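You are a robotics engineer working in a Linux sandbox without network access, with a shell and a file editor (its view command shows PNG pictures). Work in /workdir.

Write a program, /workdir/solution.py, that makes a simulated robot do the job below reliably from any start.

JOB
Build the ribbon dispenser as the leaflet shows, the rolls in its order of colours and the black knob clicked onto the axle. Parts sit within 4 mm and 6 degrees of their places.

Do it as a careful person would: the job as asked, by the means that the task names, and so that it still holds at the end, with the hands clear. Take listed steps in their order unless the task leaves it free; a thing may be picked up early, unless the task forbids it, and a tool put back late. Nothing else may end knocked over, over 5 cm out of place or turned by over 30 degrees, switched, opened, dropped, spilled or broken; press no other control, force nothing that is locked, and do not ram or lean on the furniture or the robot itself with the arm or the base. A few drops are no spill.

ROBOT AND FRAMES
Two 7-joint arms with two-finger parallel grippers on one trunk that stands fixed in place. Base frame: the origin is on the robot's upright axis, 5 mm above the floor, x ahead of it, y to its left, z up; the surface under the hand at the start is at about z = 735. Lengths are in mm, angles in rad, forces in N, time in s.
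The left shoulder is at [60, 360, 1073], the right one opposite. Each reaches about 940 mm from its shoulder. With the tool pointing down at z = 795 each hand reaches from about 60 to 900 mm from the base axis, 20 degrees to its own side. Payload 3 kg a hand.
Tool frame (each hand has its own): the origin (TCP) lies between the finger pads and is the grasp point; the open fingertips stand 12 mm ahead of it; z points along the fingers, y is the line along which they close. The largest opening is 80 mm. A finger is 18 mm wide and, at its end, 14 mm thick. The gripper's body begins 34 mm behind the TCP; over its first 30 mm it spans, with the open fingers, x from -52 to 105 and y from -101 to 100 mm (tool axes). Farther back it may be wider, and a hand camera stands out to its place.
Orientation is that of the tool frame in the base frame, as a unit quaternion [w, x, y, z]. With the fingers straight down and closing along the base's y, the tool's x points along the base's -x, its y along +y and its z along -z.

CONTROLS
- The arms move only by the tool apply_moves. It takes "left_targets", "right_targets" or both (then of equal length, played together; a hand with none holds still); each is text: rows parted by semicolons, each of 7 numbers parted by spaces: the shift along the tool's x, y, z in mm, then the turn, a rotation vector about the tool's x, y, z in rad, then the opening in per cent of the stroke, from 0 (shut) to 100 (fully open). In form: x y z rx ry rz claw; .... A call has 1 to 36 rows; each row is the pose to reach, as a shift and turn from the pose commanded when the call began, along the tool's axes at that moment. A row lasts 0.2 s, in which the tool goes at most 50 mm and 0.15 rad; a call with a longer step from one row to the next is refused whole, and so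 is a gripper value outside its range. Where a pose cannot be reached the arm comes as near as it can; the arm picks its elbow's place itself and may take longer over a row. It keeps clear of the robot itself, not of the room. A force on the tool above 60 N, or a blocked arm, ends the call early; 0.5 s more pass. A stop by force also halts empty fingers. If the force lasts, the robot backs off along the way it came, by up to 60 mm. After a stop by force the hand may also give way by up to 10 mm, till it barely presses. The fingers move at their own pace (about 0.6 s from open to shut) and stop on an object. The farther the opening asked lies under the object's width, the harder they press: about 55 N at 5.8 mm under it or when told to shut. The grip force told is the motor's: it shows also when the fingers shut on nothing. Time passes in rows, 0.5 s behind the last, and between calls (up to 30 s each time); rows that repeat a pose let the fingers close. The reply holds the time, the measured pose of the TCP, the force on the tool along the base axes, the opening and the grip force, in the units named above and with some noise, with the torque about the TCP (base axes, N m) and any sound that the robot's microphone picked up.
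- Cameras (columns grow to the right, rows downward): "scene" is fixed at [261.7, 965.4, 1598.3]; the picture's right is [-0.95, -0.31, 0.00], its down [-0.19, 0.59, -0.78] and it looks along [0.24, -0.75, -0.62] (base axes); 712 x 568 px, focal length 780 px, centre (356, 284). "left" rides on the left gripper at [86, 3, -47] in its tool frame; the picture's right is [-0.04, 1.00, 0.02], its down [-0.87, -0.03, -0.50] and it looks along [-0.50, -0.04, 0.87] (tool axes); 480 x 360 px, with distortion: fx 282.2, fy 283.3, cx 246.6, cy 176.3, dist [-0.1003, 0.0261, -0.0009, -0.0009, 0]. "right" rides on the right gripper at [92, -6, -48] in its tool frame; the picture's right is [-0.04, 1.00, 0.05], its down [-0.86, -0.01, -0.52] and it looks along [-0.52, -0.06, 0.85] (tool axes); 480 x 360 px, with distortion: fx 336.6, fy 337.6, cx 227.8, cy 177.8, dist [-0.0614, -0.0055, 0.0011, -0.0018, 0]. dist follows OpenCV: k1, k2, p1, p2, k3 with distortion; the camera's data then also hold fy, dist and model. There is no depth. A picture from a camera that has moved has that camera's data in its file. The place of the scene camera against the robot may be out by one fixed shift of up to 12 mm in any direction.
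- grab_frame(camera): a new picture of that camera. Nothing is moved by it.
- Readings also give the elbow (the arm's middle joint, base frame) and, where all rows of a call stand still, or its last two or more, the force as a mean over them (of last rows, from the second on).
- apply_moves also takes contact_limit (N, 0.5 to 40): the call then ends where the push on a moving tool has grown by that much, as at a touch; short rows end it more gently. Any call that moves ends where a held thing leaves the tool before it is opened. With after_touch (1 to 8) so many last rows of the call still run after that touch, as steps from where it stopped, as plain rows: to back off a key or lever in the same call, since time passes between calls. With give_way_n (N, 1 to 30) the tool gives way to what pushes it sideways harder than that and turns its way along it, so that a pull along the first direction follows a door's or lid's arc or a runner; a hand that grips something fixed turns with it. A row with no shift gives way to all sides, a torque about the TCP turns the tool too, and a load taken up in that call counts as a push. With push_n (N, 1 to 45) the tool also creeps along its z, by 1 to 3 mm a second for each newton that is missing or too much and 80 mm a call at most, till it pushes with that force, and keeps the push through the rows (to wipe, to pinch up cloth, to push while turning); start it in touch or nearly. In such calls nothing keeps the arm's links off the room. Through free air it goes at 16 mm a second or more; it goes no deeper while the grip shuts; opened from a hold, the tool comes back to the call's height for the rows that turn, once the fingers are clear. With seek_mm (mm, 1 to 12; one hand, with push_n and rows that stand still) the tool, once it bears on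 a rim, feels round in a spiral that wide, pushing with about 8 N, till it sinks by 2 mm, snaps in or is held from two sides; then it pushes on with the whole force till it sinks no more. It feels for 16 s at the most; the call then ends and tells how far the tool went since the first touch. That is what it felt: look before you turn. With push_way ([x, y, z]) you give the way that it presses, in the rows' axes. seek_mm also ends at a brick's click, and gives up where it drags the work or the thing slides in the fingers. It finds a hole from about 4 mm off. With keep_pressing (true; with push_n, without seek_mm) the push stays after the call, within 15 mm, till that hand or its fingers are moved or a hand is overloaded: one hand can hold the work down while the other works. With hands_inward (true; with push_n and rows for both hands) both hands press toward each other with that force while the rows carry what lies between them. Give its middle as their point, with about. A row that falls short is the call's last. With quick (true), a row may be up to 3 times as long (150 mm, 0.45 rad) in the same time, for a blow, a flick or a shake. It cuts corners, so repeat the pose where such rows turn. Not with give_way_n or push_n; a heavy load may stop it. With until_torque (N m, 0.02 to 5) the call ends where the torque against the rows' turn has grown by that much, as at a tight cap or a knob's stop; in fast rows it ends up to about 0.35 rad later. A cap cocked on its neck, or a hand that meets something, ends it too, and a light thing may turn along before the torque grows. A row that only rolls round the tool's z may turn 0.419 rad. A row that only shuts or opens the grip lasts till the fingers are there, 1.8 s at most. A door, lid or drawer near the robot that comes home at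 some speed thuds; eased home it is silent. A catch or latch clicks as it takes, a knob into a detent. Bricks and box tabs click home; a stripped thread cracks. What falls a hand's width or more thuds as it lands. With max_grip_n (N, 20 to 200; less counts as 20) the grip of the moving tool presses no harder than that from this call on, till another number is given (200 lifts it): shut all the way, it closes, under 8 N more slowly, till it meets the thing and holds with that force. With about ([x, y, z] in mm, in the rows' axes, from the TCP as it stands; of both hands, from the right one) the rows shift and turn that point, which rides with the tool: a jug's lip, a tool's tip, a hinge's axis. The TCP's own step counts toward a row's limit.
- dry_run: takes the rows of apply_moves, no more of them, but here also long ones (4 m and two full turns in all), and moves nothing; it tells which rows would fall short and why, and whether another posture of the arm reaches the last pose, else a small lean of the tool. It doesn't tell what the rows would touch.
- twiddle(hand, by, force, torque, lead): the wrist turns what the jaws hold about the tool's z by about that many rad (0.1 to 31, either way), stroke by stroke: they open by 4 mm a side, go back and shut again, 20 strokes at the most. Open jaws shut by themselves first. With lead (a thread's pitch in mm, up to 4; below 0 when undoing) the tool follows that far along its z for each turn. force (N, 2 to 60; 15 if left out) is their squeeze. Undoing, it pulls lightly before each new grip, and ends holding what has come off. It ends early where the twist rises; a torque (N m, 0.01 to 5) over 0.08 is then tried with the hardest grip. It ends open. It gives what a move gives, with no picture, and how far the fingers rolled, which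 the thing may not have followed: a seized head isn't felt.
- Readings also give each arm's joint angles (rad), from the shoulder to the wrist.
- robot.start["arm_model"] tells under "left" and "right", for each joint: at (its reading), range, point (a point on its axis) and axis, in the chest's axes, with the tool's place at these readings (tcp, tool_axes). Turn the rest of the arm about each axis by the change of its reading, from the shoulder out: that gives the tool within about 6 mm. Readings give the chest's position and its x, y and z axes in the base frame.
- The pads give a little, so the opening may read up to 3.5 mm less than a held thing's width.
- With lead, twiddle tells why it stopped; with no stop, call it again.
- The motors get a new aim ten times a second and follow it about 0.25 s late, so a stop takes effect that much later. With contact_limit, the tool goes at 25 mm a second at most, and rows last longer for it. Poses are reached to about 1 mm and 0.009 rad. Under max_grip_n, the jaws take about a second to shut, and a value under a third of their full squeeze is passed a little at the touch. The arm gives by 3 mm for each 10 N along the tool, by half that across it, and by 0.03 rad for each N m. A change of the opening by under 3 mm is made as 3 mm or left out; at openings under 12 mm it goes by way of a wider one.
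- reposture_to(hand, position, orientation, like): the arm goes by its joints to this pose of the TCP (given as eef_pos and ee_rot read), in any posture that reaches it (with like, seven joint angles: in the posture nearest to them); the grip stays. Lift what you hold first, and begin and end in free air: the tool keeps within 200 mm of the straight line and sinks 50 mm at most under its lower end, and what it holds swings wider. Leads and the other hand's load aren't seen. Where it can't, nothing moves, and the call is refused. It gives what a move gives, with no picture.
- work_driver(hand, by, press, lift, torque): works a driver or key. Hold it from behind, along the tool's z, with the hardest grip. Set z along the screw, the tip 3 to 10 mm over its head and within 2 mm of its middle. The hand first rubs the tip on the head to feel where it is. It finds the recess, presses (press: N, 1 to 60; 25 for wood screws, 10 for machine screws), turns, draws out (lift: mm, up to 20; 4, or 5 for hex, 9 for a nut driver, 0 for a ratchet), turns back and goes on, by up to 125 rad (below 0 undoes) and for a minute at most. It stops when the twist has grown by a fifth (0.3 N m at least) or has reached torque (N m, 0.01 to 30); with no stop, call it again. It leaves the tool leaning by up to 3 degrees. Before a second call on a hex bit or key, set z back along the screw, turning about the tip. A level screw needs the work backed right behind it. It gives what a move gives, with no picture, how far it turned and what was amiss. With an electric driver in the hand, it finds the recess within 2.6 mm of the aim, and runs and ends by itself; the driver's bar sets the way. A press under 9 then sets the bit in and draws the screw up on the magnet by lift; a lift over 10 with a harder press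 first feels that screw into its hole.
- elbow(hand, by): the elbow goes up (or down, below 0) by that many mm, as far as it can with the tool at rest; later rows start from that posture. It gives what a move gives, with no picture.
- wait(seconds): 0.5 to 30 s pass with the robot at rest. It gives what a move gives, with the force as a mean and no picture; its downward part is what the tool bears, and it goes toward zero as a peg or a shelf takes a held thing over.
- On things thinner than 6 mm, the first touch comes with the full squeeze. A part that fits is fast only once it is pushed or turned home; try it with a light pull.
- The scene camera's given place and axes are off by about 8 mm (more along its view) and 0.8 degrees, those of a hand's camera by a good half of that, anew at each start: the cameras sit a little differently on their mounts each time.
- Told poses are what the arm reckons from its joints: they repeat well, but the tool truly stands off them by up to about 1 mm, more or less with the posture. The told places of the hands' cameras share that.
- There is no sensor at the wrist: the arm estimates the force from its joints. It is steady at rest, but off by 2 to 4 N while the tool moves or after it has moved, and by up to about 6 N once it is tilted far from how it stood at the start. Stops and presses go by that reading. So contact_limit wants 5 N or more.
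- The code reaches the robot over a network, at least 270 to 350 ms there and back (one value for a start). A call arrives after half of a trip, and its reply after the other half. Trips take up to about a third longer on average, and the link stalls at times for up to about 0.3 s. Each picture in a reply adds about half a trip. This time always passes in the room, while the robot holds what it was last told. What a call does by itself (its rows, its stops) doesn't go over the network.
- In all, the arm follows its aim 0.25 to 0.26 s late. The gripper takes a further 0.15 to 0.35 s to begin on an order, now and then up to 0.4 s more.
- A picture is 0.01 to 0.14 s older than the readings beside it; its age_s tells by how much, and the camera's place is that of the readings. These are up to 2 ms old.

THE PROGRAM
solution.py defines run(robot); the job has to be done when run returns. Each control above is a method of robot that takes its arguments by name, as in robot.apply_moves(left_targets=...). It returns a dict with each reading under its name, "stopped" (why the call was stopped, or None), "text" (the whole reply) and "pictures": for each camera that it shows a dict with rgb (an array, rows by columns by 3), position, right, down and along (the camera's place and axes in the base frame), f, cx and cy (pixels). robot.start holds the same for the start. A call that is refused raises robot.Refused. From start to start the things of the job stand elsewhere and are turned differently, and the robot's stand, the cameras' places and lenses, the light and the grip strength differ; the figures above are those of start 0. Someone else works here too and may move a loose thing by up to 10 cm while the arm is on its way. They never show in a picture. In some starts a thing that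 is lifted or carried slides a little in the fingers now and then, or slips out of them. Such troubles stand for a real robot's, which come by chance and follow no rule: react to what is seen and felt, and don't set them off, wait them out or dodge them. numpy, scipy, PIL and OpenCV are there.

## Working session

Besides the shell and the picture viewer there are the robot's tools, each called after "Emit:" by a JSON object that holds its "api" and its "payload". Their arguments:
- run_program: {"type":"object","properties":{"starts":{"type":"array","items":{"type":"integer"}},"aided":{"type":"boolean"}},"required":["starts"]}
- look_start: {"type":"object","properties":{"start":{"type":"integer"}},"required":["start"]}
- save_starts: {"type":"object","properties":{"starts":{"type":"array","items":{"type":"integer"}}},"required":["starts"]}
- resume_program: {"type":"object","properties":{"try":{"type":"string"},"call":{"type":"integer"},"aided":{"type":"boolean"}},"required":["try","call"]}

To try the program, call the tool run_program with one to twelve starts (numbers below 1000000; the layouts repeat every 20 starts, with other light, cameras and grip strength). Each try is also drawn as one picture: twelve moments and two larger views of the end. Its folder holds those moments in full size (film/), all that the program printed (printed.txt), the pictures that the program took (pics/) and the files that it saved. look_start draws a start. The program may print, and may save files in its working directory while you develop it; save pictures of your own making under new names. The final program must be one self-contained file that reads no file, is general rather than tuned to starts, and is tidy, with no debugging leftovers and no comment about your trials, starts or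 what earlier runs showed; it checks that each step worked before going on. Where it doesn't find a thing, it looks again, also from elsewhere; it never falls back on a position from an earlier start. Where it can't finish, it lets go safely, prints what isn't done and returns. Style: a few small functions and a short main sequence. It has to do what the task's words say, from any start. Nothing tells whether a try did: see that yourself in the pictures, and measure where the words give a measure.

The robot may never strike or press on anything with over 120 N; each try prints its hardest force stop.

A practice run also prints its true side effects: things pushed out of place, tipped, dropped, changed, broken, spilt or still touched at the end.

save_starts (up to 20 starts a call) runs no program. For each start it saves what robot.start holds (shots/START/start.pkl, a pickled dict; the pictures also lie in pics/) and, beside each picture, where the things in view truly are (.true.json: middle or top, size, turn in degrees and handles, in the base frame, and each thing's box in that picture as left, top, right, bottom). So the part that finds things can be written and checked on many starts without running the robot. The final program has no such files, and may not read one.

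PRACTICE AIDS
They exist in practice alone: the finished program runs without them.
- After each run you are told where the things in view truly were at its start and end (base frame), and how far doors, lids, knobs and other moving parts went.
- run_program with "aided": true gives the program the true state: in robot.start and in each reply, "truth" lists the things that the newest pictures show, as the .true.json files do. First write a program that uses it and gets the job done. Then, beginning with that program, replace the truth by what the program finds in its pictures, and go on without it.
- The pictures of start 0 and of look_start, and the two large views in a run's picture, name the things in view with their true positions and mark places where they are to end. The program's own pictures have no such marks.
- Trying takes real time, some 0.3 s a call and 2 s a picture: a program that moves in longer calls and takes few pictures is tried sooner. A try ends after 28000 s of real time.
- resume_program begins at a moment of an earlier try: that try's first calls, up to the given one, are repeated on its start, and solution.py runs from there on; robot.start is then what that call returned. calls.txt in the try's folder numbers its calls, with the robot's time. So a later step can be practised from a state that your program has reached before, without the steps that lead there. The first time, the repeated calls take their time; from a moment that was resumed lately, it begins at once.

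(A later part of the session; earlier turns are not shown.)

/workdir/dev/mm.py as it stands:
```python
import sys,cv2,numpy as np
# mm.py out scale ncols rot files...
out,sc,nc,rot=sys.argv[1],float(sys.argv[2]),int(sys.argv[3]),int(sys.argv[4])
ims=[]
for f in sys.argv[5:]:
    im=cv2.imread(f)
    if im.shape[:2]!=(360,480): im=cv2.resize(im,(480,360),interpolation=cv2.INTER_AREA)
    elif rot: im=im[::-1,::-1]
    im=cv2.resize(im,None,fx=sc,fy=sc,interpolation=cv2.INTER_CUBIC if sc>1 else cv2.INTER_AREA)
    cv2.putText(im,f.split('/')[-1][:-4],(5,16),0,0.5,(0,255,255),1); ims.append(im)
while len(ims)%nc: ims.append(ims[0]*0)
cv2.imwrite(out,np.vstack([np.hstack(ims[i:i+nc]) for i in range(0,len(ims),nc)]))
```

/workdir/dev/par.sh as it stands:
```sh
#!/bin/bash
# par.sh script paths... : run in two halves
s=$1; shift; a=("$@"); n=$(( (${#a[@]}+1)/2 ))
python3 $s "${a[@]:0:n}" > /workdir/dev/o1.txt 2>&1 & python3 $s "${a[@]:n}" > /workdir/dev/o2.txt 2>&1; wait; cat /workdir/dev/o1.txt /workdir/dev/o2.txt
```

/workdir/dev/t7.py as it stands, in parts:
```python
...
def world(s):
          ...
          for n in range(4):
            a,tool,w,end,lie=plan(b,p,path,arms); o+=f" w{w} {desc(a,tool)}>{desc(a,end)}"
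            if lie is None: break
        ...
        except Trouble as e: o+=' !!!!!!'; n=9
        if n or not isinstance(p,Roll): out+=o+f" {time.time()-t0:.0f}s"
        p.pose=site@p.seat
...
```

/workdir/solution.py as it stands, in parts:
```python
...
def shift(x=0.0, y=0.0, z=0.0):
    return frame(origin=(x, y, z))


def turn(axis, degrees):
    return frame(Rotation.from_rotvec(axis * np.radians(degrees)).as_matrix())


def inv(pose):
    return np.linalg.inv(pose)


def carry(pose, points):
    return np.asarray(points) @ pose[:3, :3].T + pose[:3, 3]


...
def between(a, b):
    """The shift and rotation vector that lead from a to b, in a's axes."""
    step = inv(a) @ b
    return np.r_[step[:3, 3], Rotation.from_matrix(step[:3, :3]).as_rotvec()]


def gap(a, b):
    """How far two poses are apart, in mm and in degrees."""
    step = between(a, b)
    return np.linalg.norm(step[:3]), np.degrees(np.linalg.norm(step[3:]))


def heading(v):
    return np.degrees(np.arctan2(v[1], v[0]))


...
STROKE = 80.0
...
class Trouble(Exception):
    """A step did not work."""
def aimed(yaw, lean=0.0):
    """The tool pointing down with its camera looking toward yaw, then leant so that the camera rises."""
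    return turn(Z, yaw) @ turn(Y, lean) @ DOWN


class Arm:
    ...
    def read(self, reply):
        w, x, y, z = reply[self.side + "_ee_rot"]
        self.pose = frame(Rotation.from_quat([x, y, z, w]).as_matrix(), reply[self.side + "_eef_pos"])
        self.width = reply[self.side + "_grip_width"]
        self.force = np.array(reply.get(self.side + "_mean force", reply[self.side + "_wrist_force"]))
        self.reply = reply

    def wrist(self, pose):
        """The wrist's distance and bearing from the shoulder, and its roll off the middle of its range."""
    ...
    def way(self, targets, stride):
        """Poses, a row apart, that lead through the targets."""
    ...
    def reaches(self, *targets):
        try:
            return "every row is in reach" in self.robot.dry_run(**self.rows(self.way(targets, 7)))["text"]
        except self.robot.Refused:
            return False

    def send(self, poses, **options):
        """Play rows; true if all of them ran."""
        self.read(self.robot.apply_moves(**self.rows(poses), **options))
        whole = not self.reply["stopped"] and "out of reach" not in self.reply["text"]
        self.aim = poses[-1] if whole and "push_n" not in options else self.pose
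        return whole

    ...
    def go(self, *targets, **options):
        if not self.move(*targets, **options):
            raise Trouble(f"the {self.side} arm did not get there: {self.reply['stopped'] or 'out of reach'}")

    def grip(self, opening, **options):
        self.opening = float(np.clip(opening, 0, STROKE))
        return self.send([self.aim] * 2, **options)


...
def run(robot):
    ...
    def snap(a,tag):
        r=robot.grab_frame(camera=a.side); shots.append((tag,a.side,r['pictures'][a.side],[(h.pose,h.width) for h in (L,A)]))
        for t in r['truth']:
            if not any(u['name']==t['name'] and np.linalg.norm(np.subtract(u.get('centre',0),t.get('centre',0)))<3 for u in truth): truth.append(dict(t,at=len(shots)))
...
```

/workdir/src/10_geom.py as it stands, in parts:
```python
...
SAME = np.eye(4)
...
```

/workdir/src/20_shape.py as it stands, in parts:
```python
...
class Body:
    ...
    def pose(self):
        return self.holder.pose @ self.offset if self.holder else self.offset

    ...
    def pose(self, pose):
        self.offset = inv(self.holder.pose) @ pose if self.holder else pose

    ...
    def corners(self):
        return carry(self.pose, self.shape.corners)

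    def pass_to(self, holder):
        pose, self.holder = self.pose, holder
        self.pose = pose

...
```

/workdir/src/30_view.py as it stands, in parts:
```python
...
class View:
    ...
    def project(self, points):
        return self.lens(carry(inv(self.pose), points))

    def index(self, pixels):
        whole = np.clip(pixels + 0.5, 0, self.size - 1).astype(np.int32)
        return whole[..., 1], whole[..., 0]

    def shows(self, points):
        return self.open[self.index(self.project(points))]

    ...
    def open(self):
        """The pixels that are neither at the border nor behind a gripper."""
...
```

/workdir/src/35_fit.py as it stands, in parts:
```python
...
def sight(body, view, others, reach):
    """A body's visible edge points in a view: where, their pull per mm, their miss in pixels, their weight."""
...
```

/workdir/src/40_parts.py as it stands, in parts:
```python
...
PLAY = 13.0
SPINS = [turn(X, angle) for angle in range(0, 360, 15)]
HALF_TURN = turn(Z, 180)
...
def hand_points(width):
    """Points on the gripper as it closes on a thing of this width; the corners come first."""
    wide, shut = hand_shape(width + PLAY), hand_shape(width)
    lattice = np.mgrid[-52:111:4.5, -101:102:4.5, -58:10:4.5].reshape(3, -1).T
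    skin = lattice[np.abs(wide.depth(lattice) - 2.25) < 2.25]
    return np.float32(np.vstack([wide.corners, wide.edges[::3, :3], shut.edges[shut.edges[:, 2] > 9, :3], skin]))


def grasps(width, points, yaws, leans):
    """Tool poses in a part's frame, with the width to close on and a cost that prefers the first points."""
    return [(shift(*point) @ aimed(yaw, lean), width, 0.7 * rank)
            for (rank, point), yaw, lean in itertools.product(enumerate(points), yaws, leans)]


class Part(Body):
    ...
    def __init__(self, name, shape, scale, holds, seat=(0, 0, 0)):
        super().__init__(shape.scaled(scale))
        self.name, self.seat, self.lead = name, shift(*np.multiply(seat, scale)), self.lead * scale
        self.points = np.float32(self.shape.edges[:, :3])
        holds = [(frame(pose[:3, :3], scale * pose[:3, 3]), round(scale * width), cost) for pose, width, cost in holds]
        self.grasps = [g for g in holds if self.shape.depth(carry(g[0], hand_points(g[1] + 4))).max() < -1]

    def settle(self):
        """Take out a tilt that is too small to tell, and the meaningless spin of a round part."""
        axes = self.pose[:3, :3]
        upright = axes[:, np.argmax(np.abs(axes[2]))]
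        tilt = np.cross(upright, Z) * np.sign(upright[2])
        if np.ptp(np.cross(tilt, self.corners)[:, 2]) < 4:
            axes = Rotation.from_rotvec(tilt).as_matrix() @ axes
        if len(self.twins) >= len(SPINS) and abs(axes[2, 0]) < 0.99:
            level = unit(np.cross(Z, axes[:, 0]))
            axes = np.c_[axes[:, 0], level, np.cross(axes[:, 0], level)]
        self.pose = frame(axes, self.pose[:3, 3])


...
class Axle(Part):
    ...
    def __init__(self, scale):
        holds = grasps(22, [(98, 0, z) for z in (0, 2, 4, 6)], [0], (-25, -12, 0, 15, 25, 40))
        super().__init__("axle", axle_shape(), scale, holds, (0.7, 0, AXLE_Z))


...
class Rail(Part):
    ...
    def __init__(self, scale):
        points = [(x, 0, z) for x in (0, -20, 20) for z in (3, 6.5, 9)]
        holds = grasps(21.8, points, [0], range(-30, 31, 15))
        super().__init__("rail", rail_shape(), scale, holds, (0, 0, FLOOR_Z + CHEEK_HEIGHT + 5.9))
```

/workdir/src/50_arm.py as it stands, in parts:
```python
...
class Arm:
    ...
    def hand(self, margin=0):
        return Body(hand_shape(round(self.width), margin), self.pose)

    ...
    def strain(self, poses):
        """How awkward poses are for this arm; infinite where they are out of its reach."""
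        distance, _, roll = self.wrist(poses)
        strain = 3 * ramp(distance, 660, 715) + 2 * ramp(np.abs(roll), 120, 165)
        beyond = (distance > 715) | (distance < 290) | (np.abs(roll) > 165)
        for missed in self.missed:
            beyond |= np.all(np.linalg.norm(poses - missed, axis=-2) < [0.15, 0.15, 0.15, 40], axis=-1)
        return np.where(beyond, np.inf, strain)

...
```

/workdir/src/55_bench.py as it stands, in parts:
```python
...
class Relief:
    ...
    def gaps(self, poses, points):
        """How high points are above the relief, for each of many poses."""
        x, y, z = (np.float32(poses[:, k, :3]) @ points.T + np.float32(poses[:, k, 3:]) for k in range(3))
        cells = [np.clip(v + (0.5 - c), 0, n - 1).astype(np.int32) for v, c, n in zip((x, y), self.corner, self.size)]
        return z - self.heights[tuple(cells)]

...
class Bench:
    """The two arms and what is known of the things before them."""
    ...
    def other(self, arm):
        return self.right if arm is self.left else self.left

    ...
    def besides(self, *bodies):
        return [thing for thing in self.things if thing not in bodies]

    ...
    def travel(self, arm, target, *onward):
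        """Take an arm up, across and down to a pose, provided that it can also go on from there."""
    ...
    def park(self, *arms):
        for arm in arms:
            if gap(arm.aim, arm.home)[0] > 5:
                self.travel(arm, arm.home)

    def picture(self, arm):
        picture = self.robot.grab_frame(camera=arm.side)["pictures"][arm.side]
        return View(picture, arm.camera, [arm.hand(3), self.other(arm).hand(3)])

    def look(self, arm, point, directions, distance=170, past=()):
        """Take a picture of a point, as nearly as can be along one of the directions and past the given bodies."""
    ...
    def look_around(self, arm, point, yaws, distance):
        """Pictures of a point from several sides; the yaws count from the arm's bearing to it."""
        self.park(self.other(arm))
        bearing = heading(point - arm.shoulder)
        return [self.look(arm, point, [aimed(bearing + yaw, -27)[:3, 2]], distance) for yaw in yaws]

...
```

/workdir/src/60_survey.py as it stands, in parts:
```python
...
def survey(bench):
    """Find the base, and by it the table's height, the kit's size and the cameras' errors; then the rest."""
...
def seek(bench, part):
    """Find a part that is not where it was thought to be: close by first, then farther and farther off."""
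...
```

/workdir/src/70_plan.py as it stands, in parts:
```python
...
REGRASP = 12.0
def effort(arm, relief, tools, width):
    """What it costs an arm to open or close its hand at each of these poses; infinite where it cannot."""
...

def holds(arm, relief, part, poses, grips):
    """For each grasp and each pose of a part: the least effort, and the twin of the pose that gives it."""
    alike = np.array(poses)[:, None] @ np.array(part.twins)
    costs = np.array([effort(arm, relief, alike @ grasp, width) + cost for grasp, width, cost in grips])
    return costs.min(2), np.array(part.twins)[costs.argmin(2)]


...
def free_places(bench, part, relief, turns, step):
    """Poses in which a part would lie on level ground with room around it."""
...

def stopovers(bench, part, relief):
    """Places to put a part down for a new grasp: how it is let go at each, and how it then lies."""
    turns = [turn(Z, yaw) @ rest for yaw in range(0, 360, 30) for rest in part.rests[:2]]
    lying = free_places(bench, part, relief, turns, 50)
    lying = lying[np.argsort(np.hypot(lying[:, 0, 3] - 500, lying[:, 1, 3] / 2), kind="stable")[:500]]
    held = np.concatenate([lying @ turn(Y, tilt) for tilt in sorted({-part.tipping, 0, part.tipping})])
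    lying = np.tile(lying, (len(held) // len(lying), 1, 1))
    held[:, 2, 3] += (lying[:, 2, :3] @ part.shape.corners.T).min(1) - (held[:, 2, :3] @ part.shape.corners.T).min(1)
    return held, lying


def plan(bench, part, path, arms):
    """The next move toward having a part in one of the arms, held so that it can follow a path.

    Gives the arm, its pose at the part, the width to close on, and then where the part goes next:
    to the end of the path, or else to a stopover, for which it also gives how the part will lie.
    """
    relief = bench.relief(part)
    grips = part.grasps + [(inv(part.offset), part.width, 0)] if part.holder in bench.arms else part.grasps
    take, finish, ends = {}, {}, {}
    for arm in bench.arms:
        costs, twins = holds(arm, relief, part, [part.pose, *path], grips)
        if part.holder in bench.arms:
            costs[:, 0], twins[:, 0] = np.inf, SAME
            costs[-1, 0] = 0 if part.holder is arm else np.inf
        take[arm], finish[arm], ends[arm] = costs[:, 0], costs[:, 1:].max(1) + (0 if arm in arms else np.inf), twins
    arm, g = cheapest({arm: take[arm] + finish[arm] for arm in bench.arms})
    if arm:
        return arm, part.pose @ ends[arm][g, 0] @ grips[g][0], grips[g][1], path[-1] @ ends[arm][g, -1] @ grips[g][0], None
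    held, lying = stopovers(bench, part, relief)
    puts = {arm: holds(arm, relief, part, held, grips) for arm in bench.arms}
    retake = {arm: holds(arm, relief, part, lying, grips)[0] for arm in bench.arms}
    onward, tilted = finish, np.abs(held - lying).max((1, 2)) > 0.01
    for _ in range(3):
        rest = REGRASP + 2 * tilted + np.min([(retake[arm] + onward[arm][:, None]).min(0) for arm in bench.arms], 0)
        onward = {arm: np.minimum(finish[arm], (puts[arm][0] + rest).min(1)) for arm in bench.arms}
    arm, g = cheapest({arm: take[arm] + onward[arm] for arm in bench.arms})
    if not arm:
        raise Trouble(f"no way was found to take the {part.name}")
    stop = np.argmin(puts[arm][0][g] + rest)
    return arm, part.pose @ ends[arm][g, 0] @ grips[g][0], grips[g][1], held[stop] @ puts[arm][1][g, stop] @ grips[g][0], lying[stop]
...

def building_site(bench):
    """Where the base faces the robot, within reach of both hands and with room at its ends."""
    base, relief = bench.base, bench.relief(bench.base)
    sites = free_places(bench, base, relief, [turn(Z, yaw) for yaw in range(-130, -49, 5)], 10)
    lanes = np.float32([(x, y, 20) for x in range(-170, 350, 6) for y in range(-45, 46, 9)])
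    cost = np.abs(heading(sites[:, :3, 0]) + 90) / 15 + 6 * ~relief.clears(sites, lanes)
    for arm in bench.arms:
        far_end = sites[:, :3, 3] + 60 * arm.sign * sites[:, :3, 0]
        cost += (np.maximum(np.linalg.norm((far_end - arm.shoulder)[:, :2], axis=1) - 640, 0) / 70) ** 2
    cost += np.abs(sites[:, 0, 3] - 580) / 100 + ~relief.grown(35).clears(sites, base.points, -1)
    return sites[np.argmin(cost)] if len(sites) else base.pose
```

```bash
cd /workdir && python3 - <<'EOF'
s=open('src/40_parts.py').read()
s=s.replace('''def grasps(width, points, yaws, leans):''','''def grasps(width, points, yaws, leans, skews=(0,)):''').replace('''    return [(shift(*point) @ aimed(yaw, lean), width, 0.7 * rank)
            for (rank, point), yaw, lean in itertools.product(enumerate(points), yaws, leans)]''','''    return [(shift(*point) @ turn(X, skew) @ aimed(yaw, lean), width, 0.7 * rank + abs(skew) / 10)
            for (rank, point), yaw, lean, skew in itertools.product(enumerate(points), yaws, leans, skews)]''')
s=s.replace("holds = grasps(21.8, points, [0], range(-30, 31, 15))","holds = grasps(21.8, points, [0], range(-30, 31, 15), (0, -12, 12))")
s=s.replace("for z in (0, 2, 4, 6)], [0], (-25, -12, 0, 15, 25, 40))","for z in (0, 2, 4, 6)], (0, 180), (-25, -12, 0, 15, 25, 40))")
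open('src/40_parts.py','w').write(s)
s=open('src/70_plan.py').read()
a=s.index('def stopovers'); b=s.index('def building_site')
s=s[:a]+'''def stopovers(bench, part, relief):
    """Places to put a part down for a new grasp; first as it will lie there, then tilted either way."""
    turns = [turn(Z, yaw) @ rest for yaw in range(0, 360, 30) for rest in part.rests[:2]
             if yaw == 0 or not (part.round and abs(rest[2, 0]) > 0.9)]
    lying = free_places(bench, part, relief, turns, 50)
    lying = lying[np.argsort(np.hypot(lying[:, 0, 3] - 550, lying[:, 1, 3] / 2), kind="stable")[:30 * len(turns)]]
    stops = np.array([lying @ turn(Y, tilt) for tilt in dict.fromkeys((0, -part.tipping, part.tipping))])
    lowest = (stops[..., 2, :3] @ part.shape.corners.T).min(-1)
    stops[..., 2, 3] += lowest[0] - lowest
    return stops


Move = collections.namedtuple("Move", "arm start end width lies")


def plan(bench, part, path, arms):
    """The next move toward having a part in one of the arms, held so that it can follow a path.

    The move ends at the end of the path, or else at a stopover, and then tells how the part lies there.
    """
    relief, held = bench.relief(part), part.holder in bench.arms
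    grips = part.grasps + [(inv(part.offset), part.width, 0)] if held else part.grasps
    costs, twins = holds(bench, relief, part, np.array([part.pose, *path]), grips)
    if held:
        costs[..., 0] = np.inf
        costs[bench.arms.index(part.holder), -1, 0] = 0
    onward = finish = costs[..., 1:].max(2) + [[0 if arm in arms else np.inf] for arm in bench.arms]
    if np.isinf(costs[..., 0] + finish).all():
        stops = stopovers(bench, part, relief)
        there, turned = holds(bench, relief, part, stops, grips)
        for _ in range(3):
            via = there + REGRASP + (there[:, :, 0] + onward[..., None]).min((0, 1))
            via[:, :, 1:] += 1
            onward = np.minimum(finish, via.min((2, 3), initial=np.inf))
    choice = cheapest(costs[..., 0] + onward, part)
    arm, (grasp, width, _) = bench.arms[choice[0]], grips[choice[1]]
    start = part.pose @ twins[choice][0] @ grasp
    if finish[choice] < np.inf:
        return Move(arm, start, path[-1] @ twins[choice][-1] @ grasp, width, None)
    stop = cheapest(via[choice], part)
    return Move(arm, start, stops[stop] @ turned[choice][stop] @ grasp, width, stops[0, stop[1]])


def cheapest(costs, part):
    if np.isinf(costs).all():
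        raise Trouble(f"no way was found to take the {part.name}")
    return np.unravel_index(np.argmin(costs), costs.shape)


'''+s[b:]
s=s.replace('''def holds(arm, relief, part, poses, grips):
    """For each grasp and each pose of a part: the least effort, and the twin of the pose that gives it."""
    alike = np.array(poses)[:, None] @ np.array(part.twins)
    costs = np.array([effort(arm, relief, alike @ grasp, width) + cost for grasp, width, cost in grips])
    return costs.min(2), np.array(part.twins)[costs.argmin(2)]''','''def holds(bench, relief, part, poses, grips):
    """For each arm, grasp and pose of a part: the least effort, and the twin of the pose that gives it."""
    alike = poses[..., None, :, :] @ np.array(part.twins)
    costs = np.array([[effort(arm, relief, alike @ grasp, width) + cost for grasp, width, cost in grips]
                      for arm in bench.arms])
    return costs.min(-1), np.array(part.twins)[costs.argmin(-1)]''')
open('src/70_plan.py','w').write(s)
s=open('src/40_parts.py').read()
s=s.replace("        self.points = np.float32(self.shape.edges[:, :3])\n","        self.points, self.round = np.float32(self.shape.edges[:, :3]), len(self.twins) >= len(SPINS)\n").replace("if len(self.twins) >= len(SPINS) and","if self.round and")
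open('src/40_parts.py','w').write(s)
s=open('dev/t7.py').read().replace("a,tool,w,end,lie","a,tool,end,w,lie").replace("if n or not isinstance(p,Roll)","if n")
open('dev/t7.py','w').write(s)
EOF
cat > src/80_hand.py <<'EOF'
# ---------------------------------------------------------------- handling parts

LYING = np.array([5, 5, 0.3, 0.003, 0.003, 0.1])
IN_HAND = np.array([3, 0.5, 3, 0.03, 0.1, 0.03])


def leeway_of(body, leeway, axes=SAME):
    """A leeway given along other axes, in the body's own."""
    return (np.abs(inv(body.pose) @ axes)[:3, :3] @ leeway.reshape(2, 3).T).T.ravel()


def above(bench, pose):
    return shift(z=max(45, bench.table + 130 - pose[2, 3])) @ pose


def pick(bench, part, move):
    """Look at a part once more from above, then take it and lift it."""
    arm, expected = move.arm, part.pose
    bench.park(bench.other(arm))
    arm.opening = STROKE
    bench.travel(arm, above(bench, move.start), move.start)
    fit({part: leeway_of(part, LYING)}, [bench.picture(arm)], bench.besides(part))
    log("pick", part.name, part.support, gap(expected, part.pose))
    if part.support < 0.6 or max(gap(expected, part.pose)) > 4:
        raise Trouble(f"the {part.name} is not where it was seen")
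    tool, arm.opening, part.width = part.pose @ inv(expected) @ move.start, move.width + PLAY, move.width
    arm.go(shift(z=40) @ tool)
    arm.go(tool, contact_limit=8)
    arm.grip(0)
    log("width", arm.width, part.width)
    if abs(arm.width - part.width) > 5:
        raise Trouble(f"the fingers did not close on the {part.name}")
    part.holder, part.offset = arm, inv(tool) @ part.pose
    arm.go(shift(z=30) @ tool, stride=0.2)


def lower(bench, arm, pose):
    """Bring what an arm holds to a pose, gently over the last stretch."""
    bench.travel(arm, shift(z=25) @ pose, pose)
    return arm.move(pose, contact_limit=8)


def release(arm, part):
    part.pass_to(None)
    arm.grip(part.width + PLAY)
    arm.go(shift(z=40) @ arm.aim, stride=0.3)
    arm.opening = STROKE


def fetch(bench, part, path, arms):
    """Get a part into one of the arms so that it can follow the path; returns that arm."""
    for _ in range(10):
        move = plan(bench, part, path, arms)
        log("plan", part.name, move)
        if part.holder is not move.arm:
            pick(bench, part, move)
        if move.lies is None:
            part.offset = inv(move.end) @ path[-1]
            return move.arm
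        lower(bench, move.arm, move.end)
        release(move.arm, part)
        part.pose = move.lies
        seek(bench, part)
        if part.pose[:3, 0] @ move.lies[:3, 0] < -0.5:
            part.pose = part.pose @ HALF_TURN
    raise Trouble(f"the {part.name} could not be turned into the right grasp")


def sight_up(bench, arm, part, point, directions):
    """Measure a held part against the base, with the arm's own camera and the other one."""
    watcher = bench.other(arm)
    views = [bench.picture(arm)]
    views += [bench.look(watcher, point, ways, past=[arm.hand(), *bench.besides(part)]) for ways in directions]
    before = bench.base.pose, part.pose
    fit({bench.base: LYING, part: leeway_of(part, IN_HAND, arm.pose)}, views, bench.things)
    log("sight", part.name, bench.base.support, part.support, between(before[0], bench.base.pose), between(before[1], part.pose))


def at_seat(bench, part, short):
    return bench.base.pose @ shift(*(-short * part.way_in)) @ part.seat


def set_out(bench):
    base, site = bench.base, building_site(bench)
    arm = fetch(bench, base, [site], bench.arms)
    lower(bench, arm, site @ inv(base.offset))
    release(arm, base)
    fit({base: LYING}, bench.look_around(arm, site[:3, 3], (-50, 50), 190), bench.things)
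    log("site", base.support, between(site, base.pose))


def put_in(bench, part):
    arm = fetch(bench, part, [at_seat(bench, part, short) for short in (part.lead, 0)], bench.arms)
    tool = lambda short: at_seat(bench, part, short) @ inv(part.offset)
    lower(bench, arm, tool(part.lead + 3))
    closing = arm.pose[:3, 1]
    sight_up(bench, arm, part, part.pose[:3, 3] - 20 * Z * isinstance(part, Cheek), [] if isinstance(part, Roll) else [(closing, -closing)])
    arm.go(tool(part.lead - 2))
    arm.move(tool(-1), contact_limit=8)
    log("in", part.name, between(at_seat(bench, part, 0), part.pose), arm.force, arm.reply["stopped"])
    if gap(at_seat(bench, part, 0), part.pose)[0] > 4:
        arm.send([arm.aim] * 3, push_n=12, seek_mm=3, push_way=list(-arm.pose[2, :3]))
        log("seek", between(at_seat(bench, part, 0), part.pose), arm.force, arm.reply["text"])
    release(arm, part)
    part.holder = bench.base
    part.offset = part.seat
    bench.park(bench.other(arm))


def run(robot):
    bench = Bench(robot)
    parts = survey(bench)
    checkpoint(bench, parts)
    set_out(bench)
    for part in parts[:8]:
        checkpoint(bench, parts)
        put_in(bench, part)
    checkpoint(bench, parts)
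EOF
cat > dev/debug.py <<'EOF'


# ================= development hooks
import pickle, time, os, sys, json
np.set_printoptions(precision=2, suppress=True, linewidth=250)
DBG = dict(calls=0, truth=[], n=0, shots=[], bench=None, clock=0)
def desc(a, T):
    yaw = heading(T[:3, 1]) - 90; l = turn(Z, -yaw) @ T
    return f"{a.side[0]}({T[0,3]:.0f},{T[1,3]:.0f},{T[2,3]:.0f} y{yaw:.0f} l{np.degrees(np.arctan2(l[2,0],-l[0,0])):.0f} d{a.wrist(T)[0]:.0f} r{a.wrist(T)[2]:.0f})"
def fmt(v):
    if isinstance(v, Move): return f"w{v.width} {desc(v.arm,v.start)}>{desc(v.arm,v.end)}" + (" via" if v.lies is not None else "")
    if isinstance(v, np.ndarray) and v.shape == (6,): return str(np.r_[v[:3], np.degrees(v[3:])].round(1))
    if isinstance(v, (float, np.floating)): return "%.2f" % v
    if isinstance(v, tuple): return "(" + " ".join(map(fmt, v)) + ")"
    return str(v)
def log(*a):
    with open("log.txt", "a") as f: f.write(f"[{DBG['calls']} {DBG['clock']:.0f}s] " + " ".join(map(fmt, a)) + "\n")
class Spy:
    def __init__(self, robot): self.r = robot; self.start = robot.start; self.Refused = robot.Refused
    def __getattr__(self, name):
        f = getattr(self.r, name)
        def call(**k):
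            DBG["calls"] += 1
            r = f(**k)
            DBG["clock"] = r.get("clock", DBG["clock"])
            if name == "grab_frame":
                DBG["truth"] = r.get("truth", []); b = DBG["bench"]
                DBG["shots"].append((DBG["calls"], k["camera"], [(a.pose, a.width) for a in b.arms]))
            elif name == "dry_run":
                if "every row" not in r["text"]: log("   dry:", r["text"][:260].replace("\n", " "))
            else:
                extra = [l for l in r["text"].split("\n") if not l.startswith(("left_", "right_", "clock", "chest"))]
                if r["stopped"] or "reach" in r["text"] or "sound" in r["text"].lower() or "push_n" in k: log("   move:", {x: y for x, y in k.items() if "targets" not in x and x != "push_way"}, " | ".join(extra)[:420])
            return r
        return call
_init = Bench.__init__
def _binit(self, robot): _init(self, Spy(robot)); DBG["bench"] = self
Bench.__init__ = _binit
def truth_error(p):
    ts = [t for t in DBG["truth"] if p.name.split()[-1] in t["name"]]
    c = p.corners; own = (p.shape.corners.max(0) + p.shape.corners.min(0)) / 2
    return min((carry(p.pose, own) - t["centre"] for t in ts), key=np.linalg.norm).round(1) if ts else None
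def overlay(tag, bodies, views, others):
    ims = []
    for v in views[:4]:
        im = cv2.resize(np.uint8(np.clip(v.image[..., ::-1] * 190, 0, 255)), None, fx=1.6, fy=1.6, interpolation=cv2.INTER_CUBIC)
        for b in bodies:
            P, _, m, w = sight(b, v, {*bodies, *others} - {b}, 2)
            if len(P):
                for p, e, w1 in zip(v.project(P), m, w): cv2.circle(im, tuple((((p + .5) * 1.6 - .5) * 8).astype(int)), 5, (255, 0, 0) if w1 < .3 else (0, 255, 0) if abs(e) < .8 else (0, 0, 255), -1, cv2.LINE_AA, 3)
        ims.append(im[::-1, ::-1])
    if len(ims) == 3: ims.append(ims[0] * 0)
    DBG["n"] += 1
    if ims: cv2.imwrite(f"f{DBG['calls']:03d}_{tag.replace(' ','_')}.jpg", np.vstack([np.hstack(ims[i:i + 2]) for i in range(0, len(ims), 2)]), [cv2.IMWRITE_JPEG_QUALITY, 80])
_fit = fit
def fit(leeways, views, others=(), *a, **k):
    r = _fit(leeways, views, others, *a, **k)
    ps = [p for p in leeways if isinstance(p, Part)]
    if ps:
        overlay(ps[-1].name, ps, views, others)
        if DBG["truth"]: log("   truth", *[(p.name, truth_error(p)) for p in ps])
    return r
_find = find
def find(bench, body, views, *a, **k):
    t = time.process_time(); r = _find(bench, body, views, *a, **k); name = getattr(body, "name", "fixture")
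    log("find", name, r, body.support, body.score, body.pose[:3, 3].round(1), body.pose[:3, 0], "%.0fs" % (time.process_time() - t), truth_error(body) if name != "fixture" else "")
    if name != "fixture" and (not r or a[1] != 230): overlay("find " + name, [body], [v for v in views if v.shows(body.pose[:3, 3])], bench.things)
    return r
def checkpoint(bench, parts):
    def who(h): return None if h is None else getattr(h, "side", "base")
    st = dict(table=bench.table, scale=parts[0].lead / type(parts[0]).lead, order=[list(HUES).index(p.name.split()[0]) for p in parts[2:8]],
              arms=[(a.aim, a.opening, a.camera.error, a.camera.grey, a.camera.mount) for a in bench.arms],
              things=[(t.offset, who(t.holder), getattr(t, "width", 0)) for t in [bench.base, bench.leaflet, *bench.boards, *parts]])
    DBG.setdefault("ck", {})[DBG["calls"]] = st
    pickle.dump((DBG["ck"], DBG["shots"]), open("ck.pkl", "wb")); log("checkpoint")
EOF
cat > dev/mk.sh <<'EOF'
#!/bin/bash
cd /workdir; cat src/*.py dev/debug.py "$@" > solution.py; python3 -m pyflakes solution.py 2>/dev/null | grep -v -e "imported but" -e redefinition; python3 -c "import ast;ast.parse(open('solution.py').read())"
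EOF
chmod +x dev/mk.sh; dev/mk.sh; time dev/par.sh dev/t7.py {0..19}
```

```text
Traceback (most recent call last):
  File "/workdir/dev/t7.py", line 1, in <module>
    exec(open('/workdir/dev/common.py').read())
    ~~~~^^^^^^^^^^^^^^^^^^^^^^^^^^^^^^^^^^^^^^^
  File "<string>", line 3, in <module>
  File "/workdir/src/70_plan.py", line 57, in <module>
    Move = collections.namedtuple("Move", "arm start end width lies")
           ^^^^^^^^^^^
NameError: name 'collections' is not defined. Did you forget to import 'collections'?
Traceback (most recent call last):
  File "/workdir/dev/t7.py", line 1, in <module>
    exec(open('/workdir/dev/common.py').read())
    ~~~~^^^^^^^^^^^^^^^^^^^^^^^^^^^^^^^^^^^^^^^
  File "<string>", line 3, in <module>
  File "/workdir/src/70_plan.py", line 57, in <module>
    Move = collections.namedtuple("Move", "arm start end width lies")
           ^^^^^^^^^^^
NameError: name 'collections' is not defined. Did you forget to import 'collections'?
real	0m0.339s
user	0m0.569s
sys	0m0.066s
```

Emit:
{"api": "run_program", "payload": {"starts": [0,11], "aided": true}}

```text
start 0: the program crashed; ended at 0 s after 0 calls; force stops 0; side effects: none; picture: runs/010_start0/film.png
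truly, at the start (base frame, mm): ribbon dispenser base middle [602.0, 1.0, 749.0], turned -5.0 degrees; ribbon roll middle [639.0, 200.0, 763.0], turned 11.0 degrees; ribbon roll middle [540.0, 291.0, 765.0], turned -144.0 degrees; ribbon roll middle [537.0, 340.0, 765.0], turned -148.0 degrees; ribbon roll middle [543.0, 243.0, 765.0], turned -144.0 degrees; ribbon roll middle [645.0, 322.0, 765.0], turned -144.0 degrees; ribbon roll middle [648.0, 274.0, 765.0], turned -148.0 degrees; wooden cheek middle [665.0, -319.0, 779.0], turned 74.0 degrees; wooden cheek middle [645.0, -390.0, 779.0], turned 74.0 degrees; steel axle middle [557.0, -339.0, 752.0], turned 164.0 degrees; wooden rail middle [444.0, -380.0, 749.0], turned -106.0 degrees; black end knob middle [584.0, -369.0, 748.0], turned -49.0 degrees; parts board middle [592.0, 283.0, 747.0], turned -86.0 degrees; parts board middle [576.0, -342.0, 744.0], turned -106.0 degrees
truly, at the end (base frame, mm): ribbon dispenser base middle [602.0, 1.0, 749.0], turned -5.0 degrees; ribbon roll middle [639.0, 200.0, 763.0], turned 11.0 degrees; ribbon roll middle [540.0, 291.0, 765.0], turned -144.0 degrees; ribbon roll middle [537.0, 340.0, 765.0], turned -148.0 degrees; ribbon roll middle [543.0, 243.0, 765.0], turned -144.0 degrees; ribbon roll middle [645.0, 322.0, 765.0], turned -144.0 degrees; ribbon roll middle [648.0, 274.0, 765.0], turned -148.0 degrees; wooden cheek middle [665.0, -319.0, 779.0], turned 74.0 degrees; wooden cheek middle [645.0, -390.0, 779.0], turned 74.0 degrees; steel axle middle [557.0, -339.0, 752.0], turned 164.0 degrees; wooden rail middle [444.0, -380.0, 749.0], turned -106.0 degrees; black end knob middle [584.0, -369.0, 748.0], turned -49.0 degrees; parts board middle [592.0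, 283.0, 747.0], turned -86.0 degrees; parts board middle [576.0, -342.0, 744.0], turned -106.0 degrees
Traceback (most recent call last):
  File "solution.py", line 1109, in <module>
    Move = collections.namedtuple("Move", "arm start end width lies")
           ^^^^^^^^^^^
NameError: name 'collections' is not defined. Did you forget to import 'collections'?

start 11: the program crashed; ended at 0 s after 0 calls; force stops 0; side effects: none; picture: runs/010_start11/film.png
truly, at the start (base frame, mm): ribbon dispenser base middle [756.0, -157.0, 760.0], turned -147.0 degrees; ribbon roll middle [783.0, 93.0, 778.0], turned -22.0 degrees; ribbon roll middle [679.0, 177.0, 778.0], turned 166.0 degrees; ribbon roll middle [791.0, 193.0, 778.0], turned -7.0 degrees; ribbon roll middle [787.0, 143.0, 778.0], turned -7.0 degrees; ribbon roll middle [675.0, 127.0, 778.0], turned 5.0 degrees; ribbon roll middle [683.0, 227.0, 778.0], turned -132.0 degrees; wooden cheek middle [807.0, -415.0, 792.0], turned 99.0 degrees; wooden cheek middle [813.0, -468.0, 792.0], turned 88.0 degrees; steel axle middle [712.0, -438.0, 764.0], turned 178.0 degrees; wooden rail middle [606.0, -471.0, 763.0], turned 75.0 degrees; black end knob middle [832.0, -518.0, 760.0], turned 48.0 degrees; parts board middle [732.0, -436.0, 755.0], turned -92.0 degrees; parts board middle [731.0, 161.0, 758.0], turned -95.0 degrees
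truly, at the end (base frame, mm): ribbon dispenser base middle [756.0, -157.0, 760.0], turned -147.0 degrees; ribbon roll middle [783.0, 93.0, 778.0], turned -22.0 degrees; ribbon roll middle [679.0, 177.0, 778.0], turned 166.0 degrees; ribbon roll middle [791.0, 193.0, 778.0], turned -7.0 degrees; ribbon roll middle [787.0, 143.0, 778.0], turned -7.0 degrees; ribbon roll middle [675.0, 127.0, 778.0], turned 5.0 degrees; ribbon roll middle [683.0, 227.0, 778.0], turned -132.0 degrees; wooden cheek middle [807.0, -415.0, 792.0], turned 99.0 degrees; wooden cheek middle [813.0, -468.0, 792.0], turned 88.0 degrees; steel axle middle [712.0, -438.0, 764.0], turned 178.0 degrees; wooden rail middle [606.0, -471.0, 763.0], turned 75.0 degrees; black end knob middle [832.0, -518.0, 760.0], turned 48.0 degrees; parts board middle [732.0, -436.0, 755.0], turned -92.0 degrees; parts board middle [731.0, 161.0, 758.0], turned -95.0 degrees
Traceback (most recent call last):
  File "solution.py", line 1109, in <module>
    Move = collections.namedtuple("Move", "arm start end width lies")
           ^^^^^^^^^^^
NameError: name 'collections' is not defined. Did you forget to import 'collections'?
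```

```bash
cd /workdir && sed -i '1i import collections' src/10_geom.py && cat > dev/undef.py <<'EOF'
import sys,dis,builtins,types
src=open('/workdir/solution.py').read(); g={}; code=compile(src,'solution.py','exec'); exec(code,g)
def walk(c):
    for i in dis.get_instructions(c):
        if i.opname=='LOAD_GLOBAL' and i.argval not in g and not hasattr(builtins,i.argval): print('UNDEFINED',i.argval,'in',c.co_name)
    for k in c.co_consts:
        if isinstance(k,types.CodeType): walk(k)
walk(code); print(src.count('\n'),'lines')
EOF
cat > dev/mk.sh <<'EOF'
#!/bin/bash
cd /workdir; cat src/*.py dev/debug.py "$@" > solution.py; python3 dev/undef.py
EOF
dev/mk.sh; time dev/par.sh dev/t7.py {0..19}
```

```text
1352 lines
0: site [490.   0.] -105 1s
   axle !!!!!! 0s
   knob w20 r(y11 l-0 d451 r-33)>r(y-210 l-0 d549 r70)@[570.   0.]-1 w20 l(y-195 l-25 d637 r-119)>l(y75 l65 d467 r111) 2s
1: site [510. -40.] -95 1s
   axle !!!!!! 0s
   knob w21 r(y-9 l48 d634 r-62)>r(y-180 l-25 d607 r110)@[570. -50.]0 w21 l(y-180 l-25 d654 r-104)>l(y-95 l-25 d444 r-38) 2s
   rail !!!!!! 0s
2: site [570.  90.] -90 1s
   knob w21 r(y-108 l48 d641 r-129)>r(y-30 l-25 d457 r-111)@[ 620. -200.]0 w21 l(y-30 l-25 d642 r68)>l(y-90 l-25 d441 r-48) 2s
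   rail !!!!!! 0s
3: site [520.  40.] -105 1s
   axle !!!!!! 0s
   knob w22 r(y-93 l48 d655 r-110)>r(y-180 l-25 d607 r110)@[570. -50.]0 w22 l(y-180 l-25 d655 r-104)>l(y-105 l-25 d454 r-56) 2s
4: site [650. -80.] -95 0s
   knob w20 r(y-199 l48 d585 r108)>r(y-30 l-25 d677 r-121)@[770.   0.]0 w20 l(y-30 l-25 d645 r40)>l(y-95 l-25 d581 r-40) 1s
5: site [500. 130.] -100 1s
   knob w21 r(y89 l-25 d584 r47)>r(y90 l48 d602 r0)@[ 570. -100.]0 w21 l(y-90 l-25 d565 r-22)>l(y-100 l-25 d401 r-60) 2s
   rail !!!!!! 0s
6: site [560.   0.] -90 1s
   knob w21 r(y-249 l-0 d542 r72)>r(y0 l-0 d617 r-81)@[620.  50.]-1 w21 l(y-180 l-25 d644 r-112)>l(y-270 l65 d465 r116) 2s
7: site [610.  10.] -80 0s
   knob w20 r(y-15 l-0 d635 r-54)>r(y15 l-0 d657 r-64)@[670.  50.]-1 w20 l(y-150 l-25 d660 r-89)>l(y-260 l65 d467 r119) 2s
8: site [540.  60.] -105 0s
   axle !!!!!! 0s
   knob w21 r(y-238 l48 d492 r28)>r(y0 l-25 d476 r-84)@[ 620. -100.]0 w21 l(y0 l-25 d591 r102)>l(y-105 l-25 d464 r-58) 2s
9: site [560.   0.] -120 0s
   axle !!!!!! 0s
   knob w22 r(y-96 l48 d584 r-111)>r(y0 l-25 d528 r-110)@[520. 100.]0 w22 l(y-180 l25 d404 r-89)>l(y60 l25 d550 r114) 2s
10: site [590. -60.] -100 1s
   knob w21 r(y36 l-25 d594 r0)>r(y-210 l48 d641 r42)@[770. -50.]0 w21 l(y-30 l-25 d671 r45)>l(y-100 l-25 d535 r-45) 2s
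11: site [ 620. -100.] -105 0s
   knob w21 r(y18 l-25 d648 r-1)>r(y-180 l48 d569 r53)@[620. 100.]0 w21 l(y0 l-25 d478 r84)>l(y-105 l-25 d591 r-47) 2s
12: site [560.   0.] -90 1s
   knob w21 r(y-214 l-0 d637 r86)>r(y0 l-0 d618 r-81)@[620.  50.]-1 w21 l(y-180 l-25 d645 r-112)>l(y-270 l65 d466 r116) 2s
13: site [580.  30.] -80 1s
   knob w20 r(y-262 l-0 d636 r56)>r(y-210 l-0 d585 r82)@[ 670. -100.]-1 w20 l(y0 l-25 d630 r99)>l(y-260 l65 d435 r118) 2s
14: site [640. -40.] -95 0s
   knob w22 r(y-211 l48 d670 r82)>r(y-30 l-25 d505 r-109)@[ 670. -200.]0 w22 l(y-30 l-25 d679 r64)>l(y-95 l-25 d556 r-43) 2s
15: site [590.  20.] -85 1s
   knob w21 r(y-269 l-0 d532 r55)>r(y30 l-0 d576 r-66)@[470. 150.]-1 w21 l(y15 l-25 d344 r109)>l(y-265 l65 d462 r116) 2s
16: site [ 480. -120.] -110 1s
   axle !!!!!! 0s
   knob w21 r(y-242 l48 d583 r36)>r(y-180 l-25 d607 r110)@[570. -50.]0 w21 l(y-180 l-25 d654 r-104)>l(y-110 l-25 d500 r-45) 2s
17: site [510. -10.] -100 1s
   knob w21 r(y-85 l48 d574 r-101)>r(y-180 l-25 d607 r110)@[570. -50.]0 w21 l(y-180 l-25 d654 r-104)>l(y-100 l-25 d446 r-46) 2s
18: site [600. -90.] -105 1s
   knob w22 r(y-95 l48 d690 r-112)>r(y0 l-25 d626 r-105)@[620. 150.]0 w22 l(y0 l-25 d463 r78)>l(y-105 l-25 d571 r-48) 2s
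19: site [660. 100.] -95 0s
   axle !!!!!! 0s
   knob w21 r(y-181 l48 d714 r100)>r(y60 l-25 d546 r4)@[670. -50.]0 w21 l(y-120 l25 d670 r-25)>l(y85 l25 d543 r126) 1s
real	0m46.609s
user	1m27.717s
sys	0m2.344s
```

```bash
cd /workdir && sed -i 's/(distance < 290)/(distance < 235)/; s/strain = 3 \* ramp(distance, 660, 715) + /strain = 3 * ramp(distance, 660, 715) + 3 * ramp(distance, 310, 235) + /' src/50_arm.py && sed -i 's/axis=1) - 640, 0) \/ 70/axis=1) - 700, 0) \/ 50/; s/sites\[:, 0, 3\] - 580) \/ 100/sites[:, 0, 3] - 610) \/ 70/' src/70_plan.py && dev/par.sh dev/t7.py {0..19} | grep -v knob; cat > dev/t8.py <<'EOF'
__name__='x'; exec(open('/workdir/dev/t7.py').read())
for s,i in ((1,12),(2,12),(5,12)):
    b=world(s); p=b.things[i]; rel=b.relief(p); print(p.pose[:3],b.table,len(p.grasps))
    for g,w,c in p.grasps[6:9]+p.grasps[21:24]:
        for S in p.twins:
            T=p.pose@S@g
            if T[2,2]<0:
                gp=rel.gaps(T[None],hand_points(w))[0]; print(desc(b.right,T),T[2,1].round(2),gp.min(),hand_points(w)[gp.argmin()])
EOF
python3 dev/t8.py
```

```text
0: site [610. -30.] -105 1s
1: site [610. -40.] -90 1s
   axle !!!!!! 0s
   rail !!!!!! 0s
2: site [580.  90.] -90 1s
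   rail !!!!!! 0s
3: site [520.  40.] -105 0s
   axle !!!!!! 0s
4: site [650. -80.] -95 0s
5: site [580. 130.] -80 1s
   rail !!!!!! 0s
6: site [600.   0.] -90 1s
7: site [610.   0.] -80 0s
8: site [540.  60.] -105 0s
   axle !!!!!! 0s
9: site [560.   0.] -120 0s
10: site [600. -60.] -100 1s
11: site [ 620. -100.] -105 0s
12: site [610. -10.] -90 1s
13: site [610.  30.] -85 1s
14: site [640. -40.] -95 0s
15: site [590.  20.] -85 1s
16: site [ 530. -130.] -115 1s
17: site [590. -20.] -115 1s
18: site [600. -90.] -105 1s
19: site [660. 100.] -95 0s
   axle !!!!!! 0s
[[   0.42    0.83   -0.36  570.51]
 [  -0.91    0.39   -0.17 -438.47]
 [  -0.      0.39    0.92  746.14]] 731.0745682720582 59
r(y-65 l14 d426 r-74) 0.39 -9.555542 [ -9.5 -19.   10. ]
r(y-245 l14 d387 r76) -0.39 -9.318298 [-9.5 18.5 10. ]
r(y-65 l15 d447 r-85) 0.19 -5.635803 [ -9.5 -14.5  10. ]
r(y-245 l12 d384 r88) -0.58 -18.271118 [-20. 103. -35.]
r(y-65 l13 d413 r-63) 0.58 -18.443298 [ -20. -103.  -35.]
r(y-245 l15 d401 r69) -0.19 -5.595764 [-9.5 14.5 10. ]
r(y-65 l-14 d378 r-108) 0.39 -9.458252 [  9.5 -19.   10. ]
r(y-245 l-14 d438 r107) -0.39 -9.415527 [ 9.5 18.5 10. ]
r(y-65 l-15 d392 r-113) 0.19 -5.538513 [  9.5 -14.5  10. ]
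r(y-245 l-13 d425 r118) -0.58 -18.500427 [ 20. 103. -35.]
r(y-65 l-12 d376 r-97) 0.58 -18.21399 [  20. -103.  -35.]
r(y-245 l-15 d459 r97) -0.19 -5.693054 [ 9.5 14.5 10. ]
[[   0.39   -0.92   -0.    587.84]
 [   0.92    0.39    0.   -151.83]
 [   0.     -0.      1.    754.78]] 749.074886871394 59
r(y67 l15 d529 r-6) -0.0 -12.240662 [ -9.5 -17.   10. ]
r(y-113 l15 d463 r-169) 0.0 -12.240234 [-9.5 17.  10. ]
r(y67 l15 d504 r-15) -0.21 -9.72467 [-9.5 31.  10. ]
r(y-113 l15 d490 r-166) -0.21 -16.23761 [-9.5 20.5 10. ]
r(y67 l15 d559 r1) 0.21 -15.926147 [ -9.5 -19.   10. ]
r(y-113 l15 d442 r-174) 0.21 -9.72467 [ -9.5 -31.   10. ]
r(y67 l-15 d451 r13) -0.0 -12.239624 [  9.5 -17.   10. ]
r(y-113 l-15 d543 r173) 0.0 -12.241211 [ 9.5 17.  10. ]
r(y67 l-15 d430 r8) -0.21 -9.72467 [ 9.5 31.  10. ]
r(y-113 l-15 d572 r180) -0.21 -16.238647 [ 9.5 20.5 10. ]
r(y67 l-15 d479 r16) 0.21 -16.237 [  9.5 -20.5  10. ]
r(y-113 l-15 d519 r164) 0.21 -9.724609 [  9.5 -31.   10. ]
[[  -0.12    0.94   -0.32  510.43]
 [  -0.99   -0.08    0.12 -118.93]
 [   0.09    0.33    0.94  748.57]] 738.9621691810772 59
r(y-95 l9 d388 r-170) 0.33 -8.750916 [ -9.5 -31.   10. ]
r(y85 l19 d439 r-14) -0.33 -9.915955 [-9.5 31.  10. ]
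r(y-96 l10 d406 r-164) 0.13 -3.0533447 [ -9.5 -31.   10. ]
r(y86 l18 d421 r-24) -0.52 -19.257935 [-20. 103. -35.]
r(y-94 l8 d379 r-180) 0.52 -14.239868 [ -20. -103.  -35.]
r(y84 l20 d463 r-5) -0.13 -4.2183228 [-9.5 31.  10. ]
r(y-95 l-19 d452 r165) 0.33 -11.597229 [  9.5 -31.   10. ]
r(y85 l-9 d377 r13) -0.33 -7.069702 [ 9.5 31.  10. ]
r(y-96 l-20 d476 r173) 0.13 -5.899597 [  9.5 -31.   10. ]
r(y86 l-8 d369 r3) -0.52 -12.558655 [ 20. 103. -35.]
r(y-94 l-18 d435 r155) 0.52 -20.939209 [  20. -103.  -35.]
r(y84 l-10 d396 r18) -0.13 -1.3721313 [ 9.5 31.  10. ]
```

```bash
cd /workdir && python3 dev/mm.py dev/a.png 1 4 1 $(for s in 8_start1 8_start2 8_start5 8_start3; do ls runs/00$s/pics/*.png | tail -1; done; for s in 8_start1 8_start3 8_start8 9_start19; do ls runs/00$s/pics/*.png | tail -3|head -1; done)
```

```text
(no output)
```

View /workdir/dev/a.png

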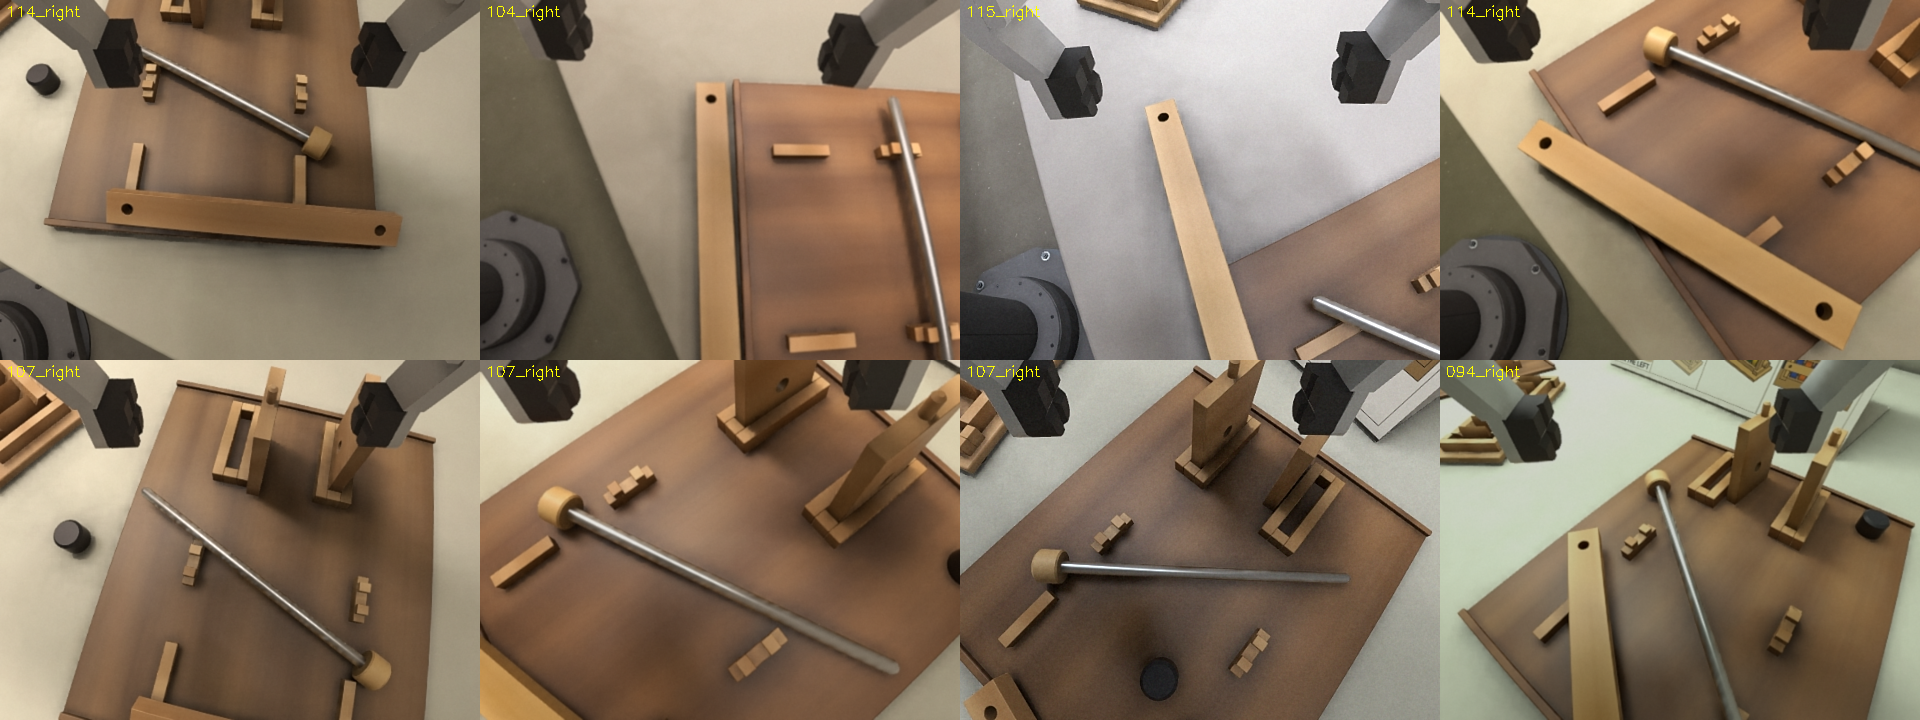

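```bash
cd /workdir && python3 - <<'EOF'
s=open('src/40_parts.py').read()
s=s.replace("for x in (0, -20, 20) for z in (3, 6.5, 9)]","for z in (3, 6, 9) for x in (0, -25, 25, -55, 55, -88, 88)]").replace("[0], range(-30, 31, 15), (0, -12, 12))","[0], (0, -20, 20), (0, -12, 12))")
s=s.replace("""        holds = grasps(22, [(98, 0, z) for z in (0, 2, 4, 6)], (0, 180), (-25, -12, 0, 15, 25, 40))
""","""        holds = (grasps(22, [(98, 0, z) for z in (0, 2, 4, 6)], (0, 180), (-25, -12, 0, 15, 25, 40))
                 + grasps(8, [(x, 0, z) for z in (3, 6, 8) for x in (10, 40, 70, -20)], (0, 180), (-20, 0, 20)))
""")
open('src/40_parts.py','w').write(s)
EOF
dev/par.sh dev/t7.py 1 2 3 5 8 19| grep -v knob; dev/mk.sh
```

```text
1: site [610. -40.] -90 1s
   axle w8 r(y90 l-1 d505 r47)>r(y30 l-0 d527 r-16)@[ 670. -350.]0 w21 r(y30 l-12 d431 r-4)>r(y-270 l-12 d499 r34) 1s
   rail !!!!!! 0s
2: site [580.  90.] -90 1s
   rail !!!!!! 0s
3: site [520.  40.] -105 0s
   axle w8 r(y-68 l2 d525 r-120)>r(y30 l-0 d642 r-40)@[720. -50.]0 w22 r(y30 l-12 d521 r-38)>r(y75 l-12 d414 r4) 1s
5: site [580. 130.] -80 1s
8: site [540.  60.] -105 0s
   axle w8 r(y-39 l2 d549 r-100)>r(y90 l-0 d635 r14)@[670.  50.]0 w21 r(y90 l-12 d593 r26)>r(y75 l-12 d442 r3) 1s
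19: site [660. 100.] -95 0s
   axle !!!!!! 0s
1353 lines
```

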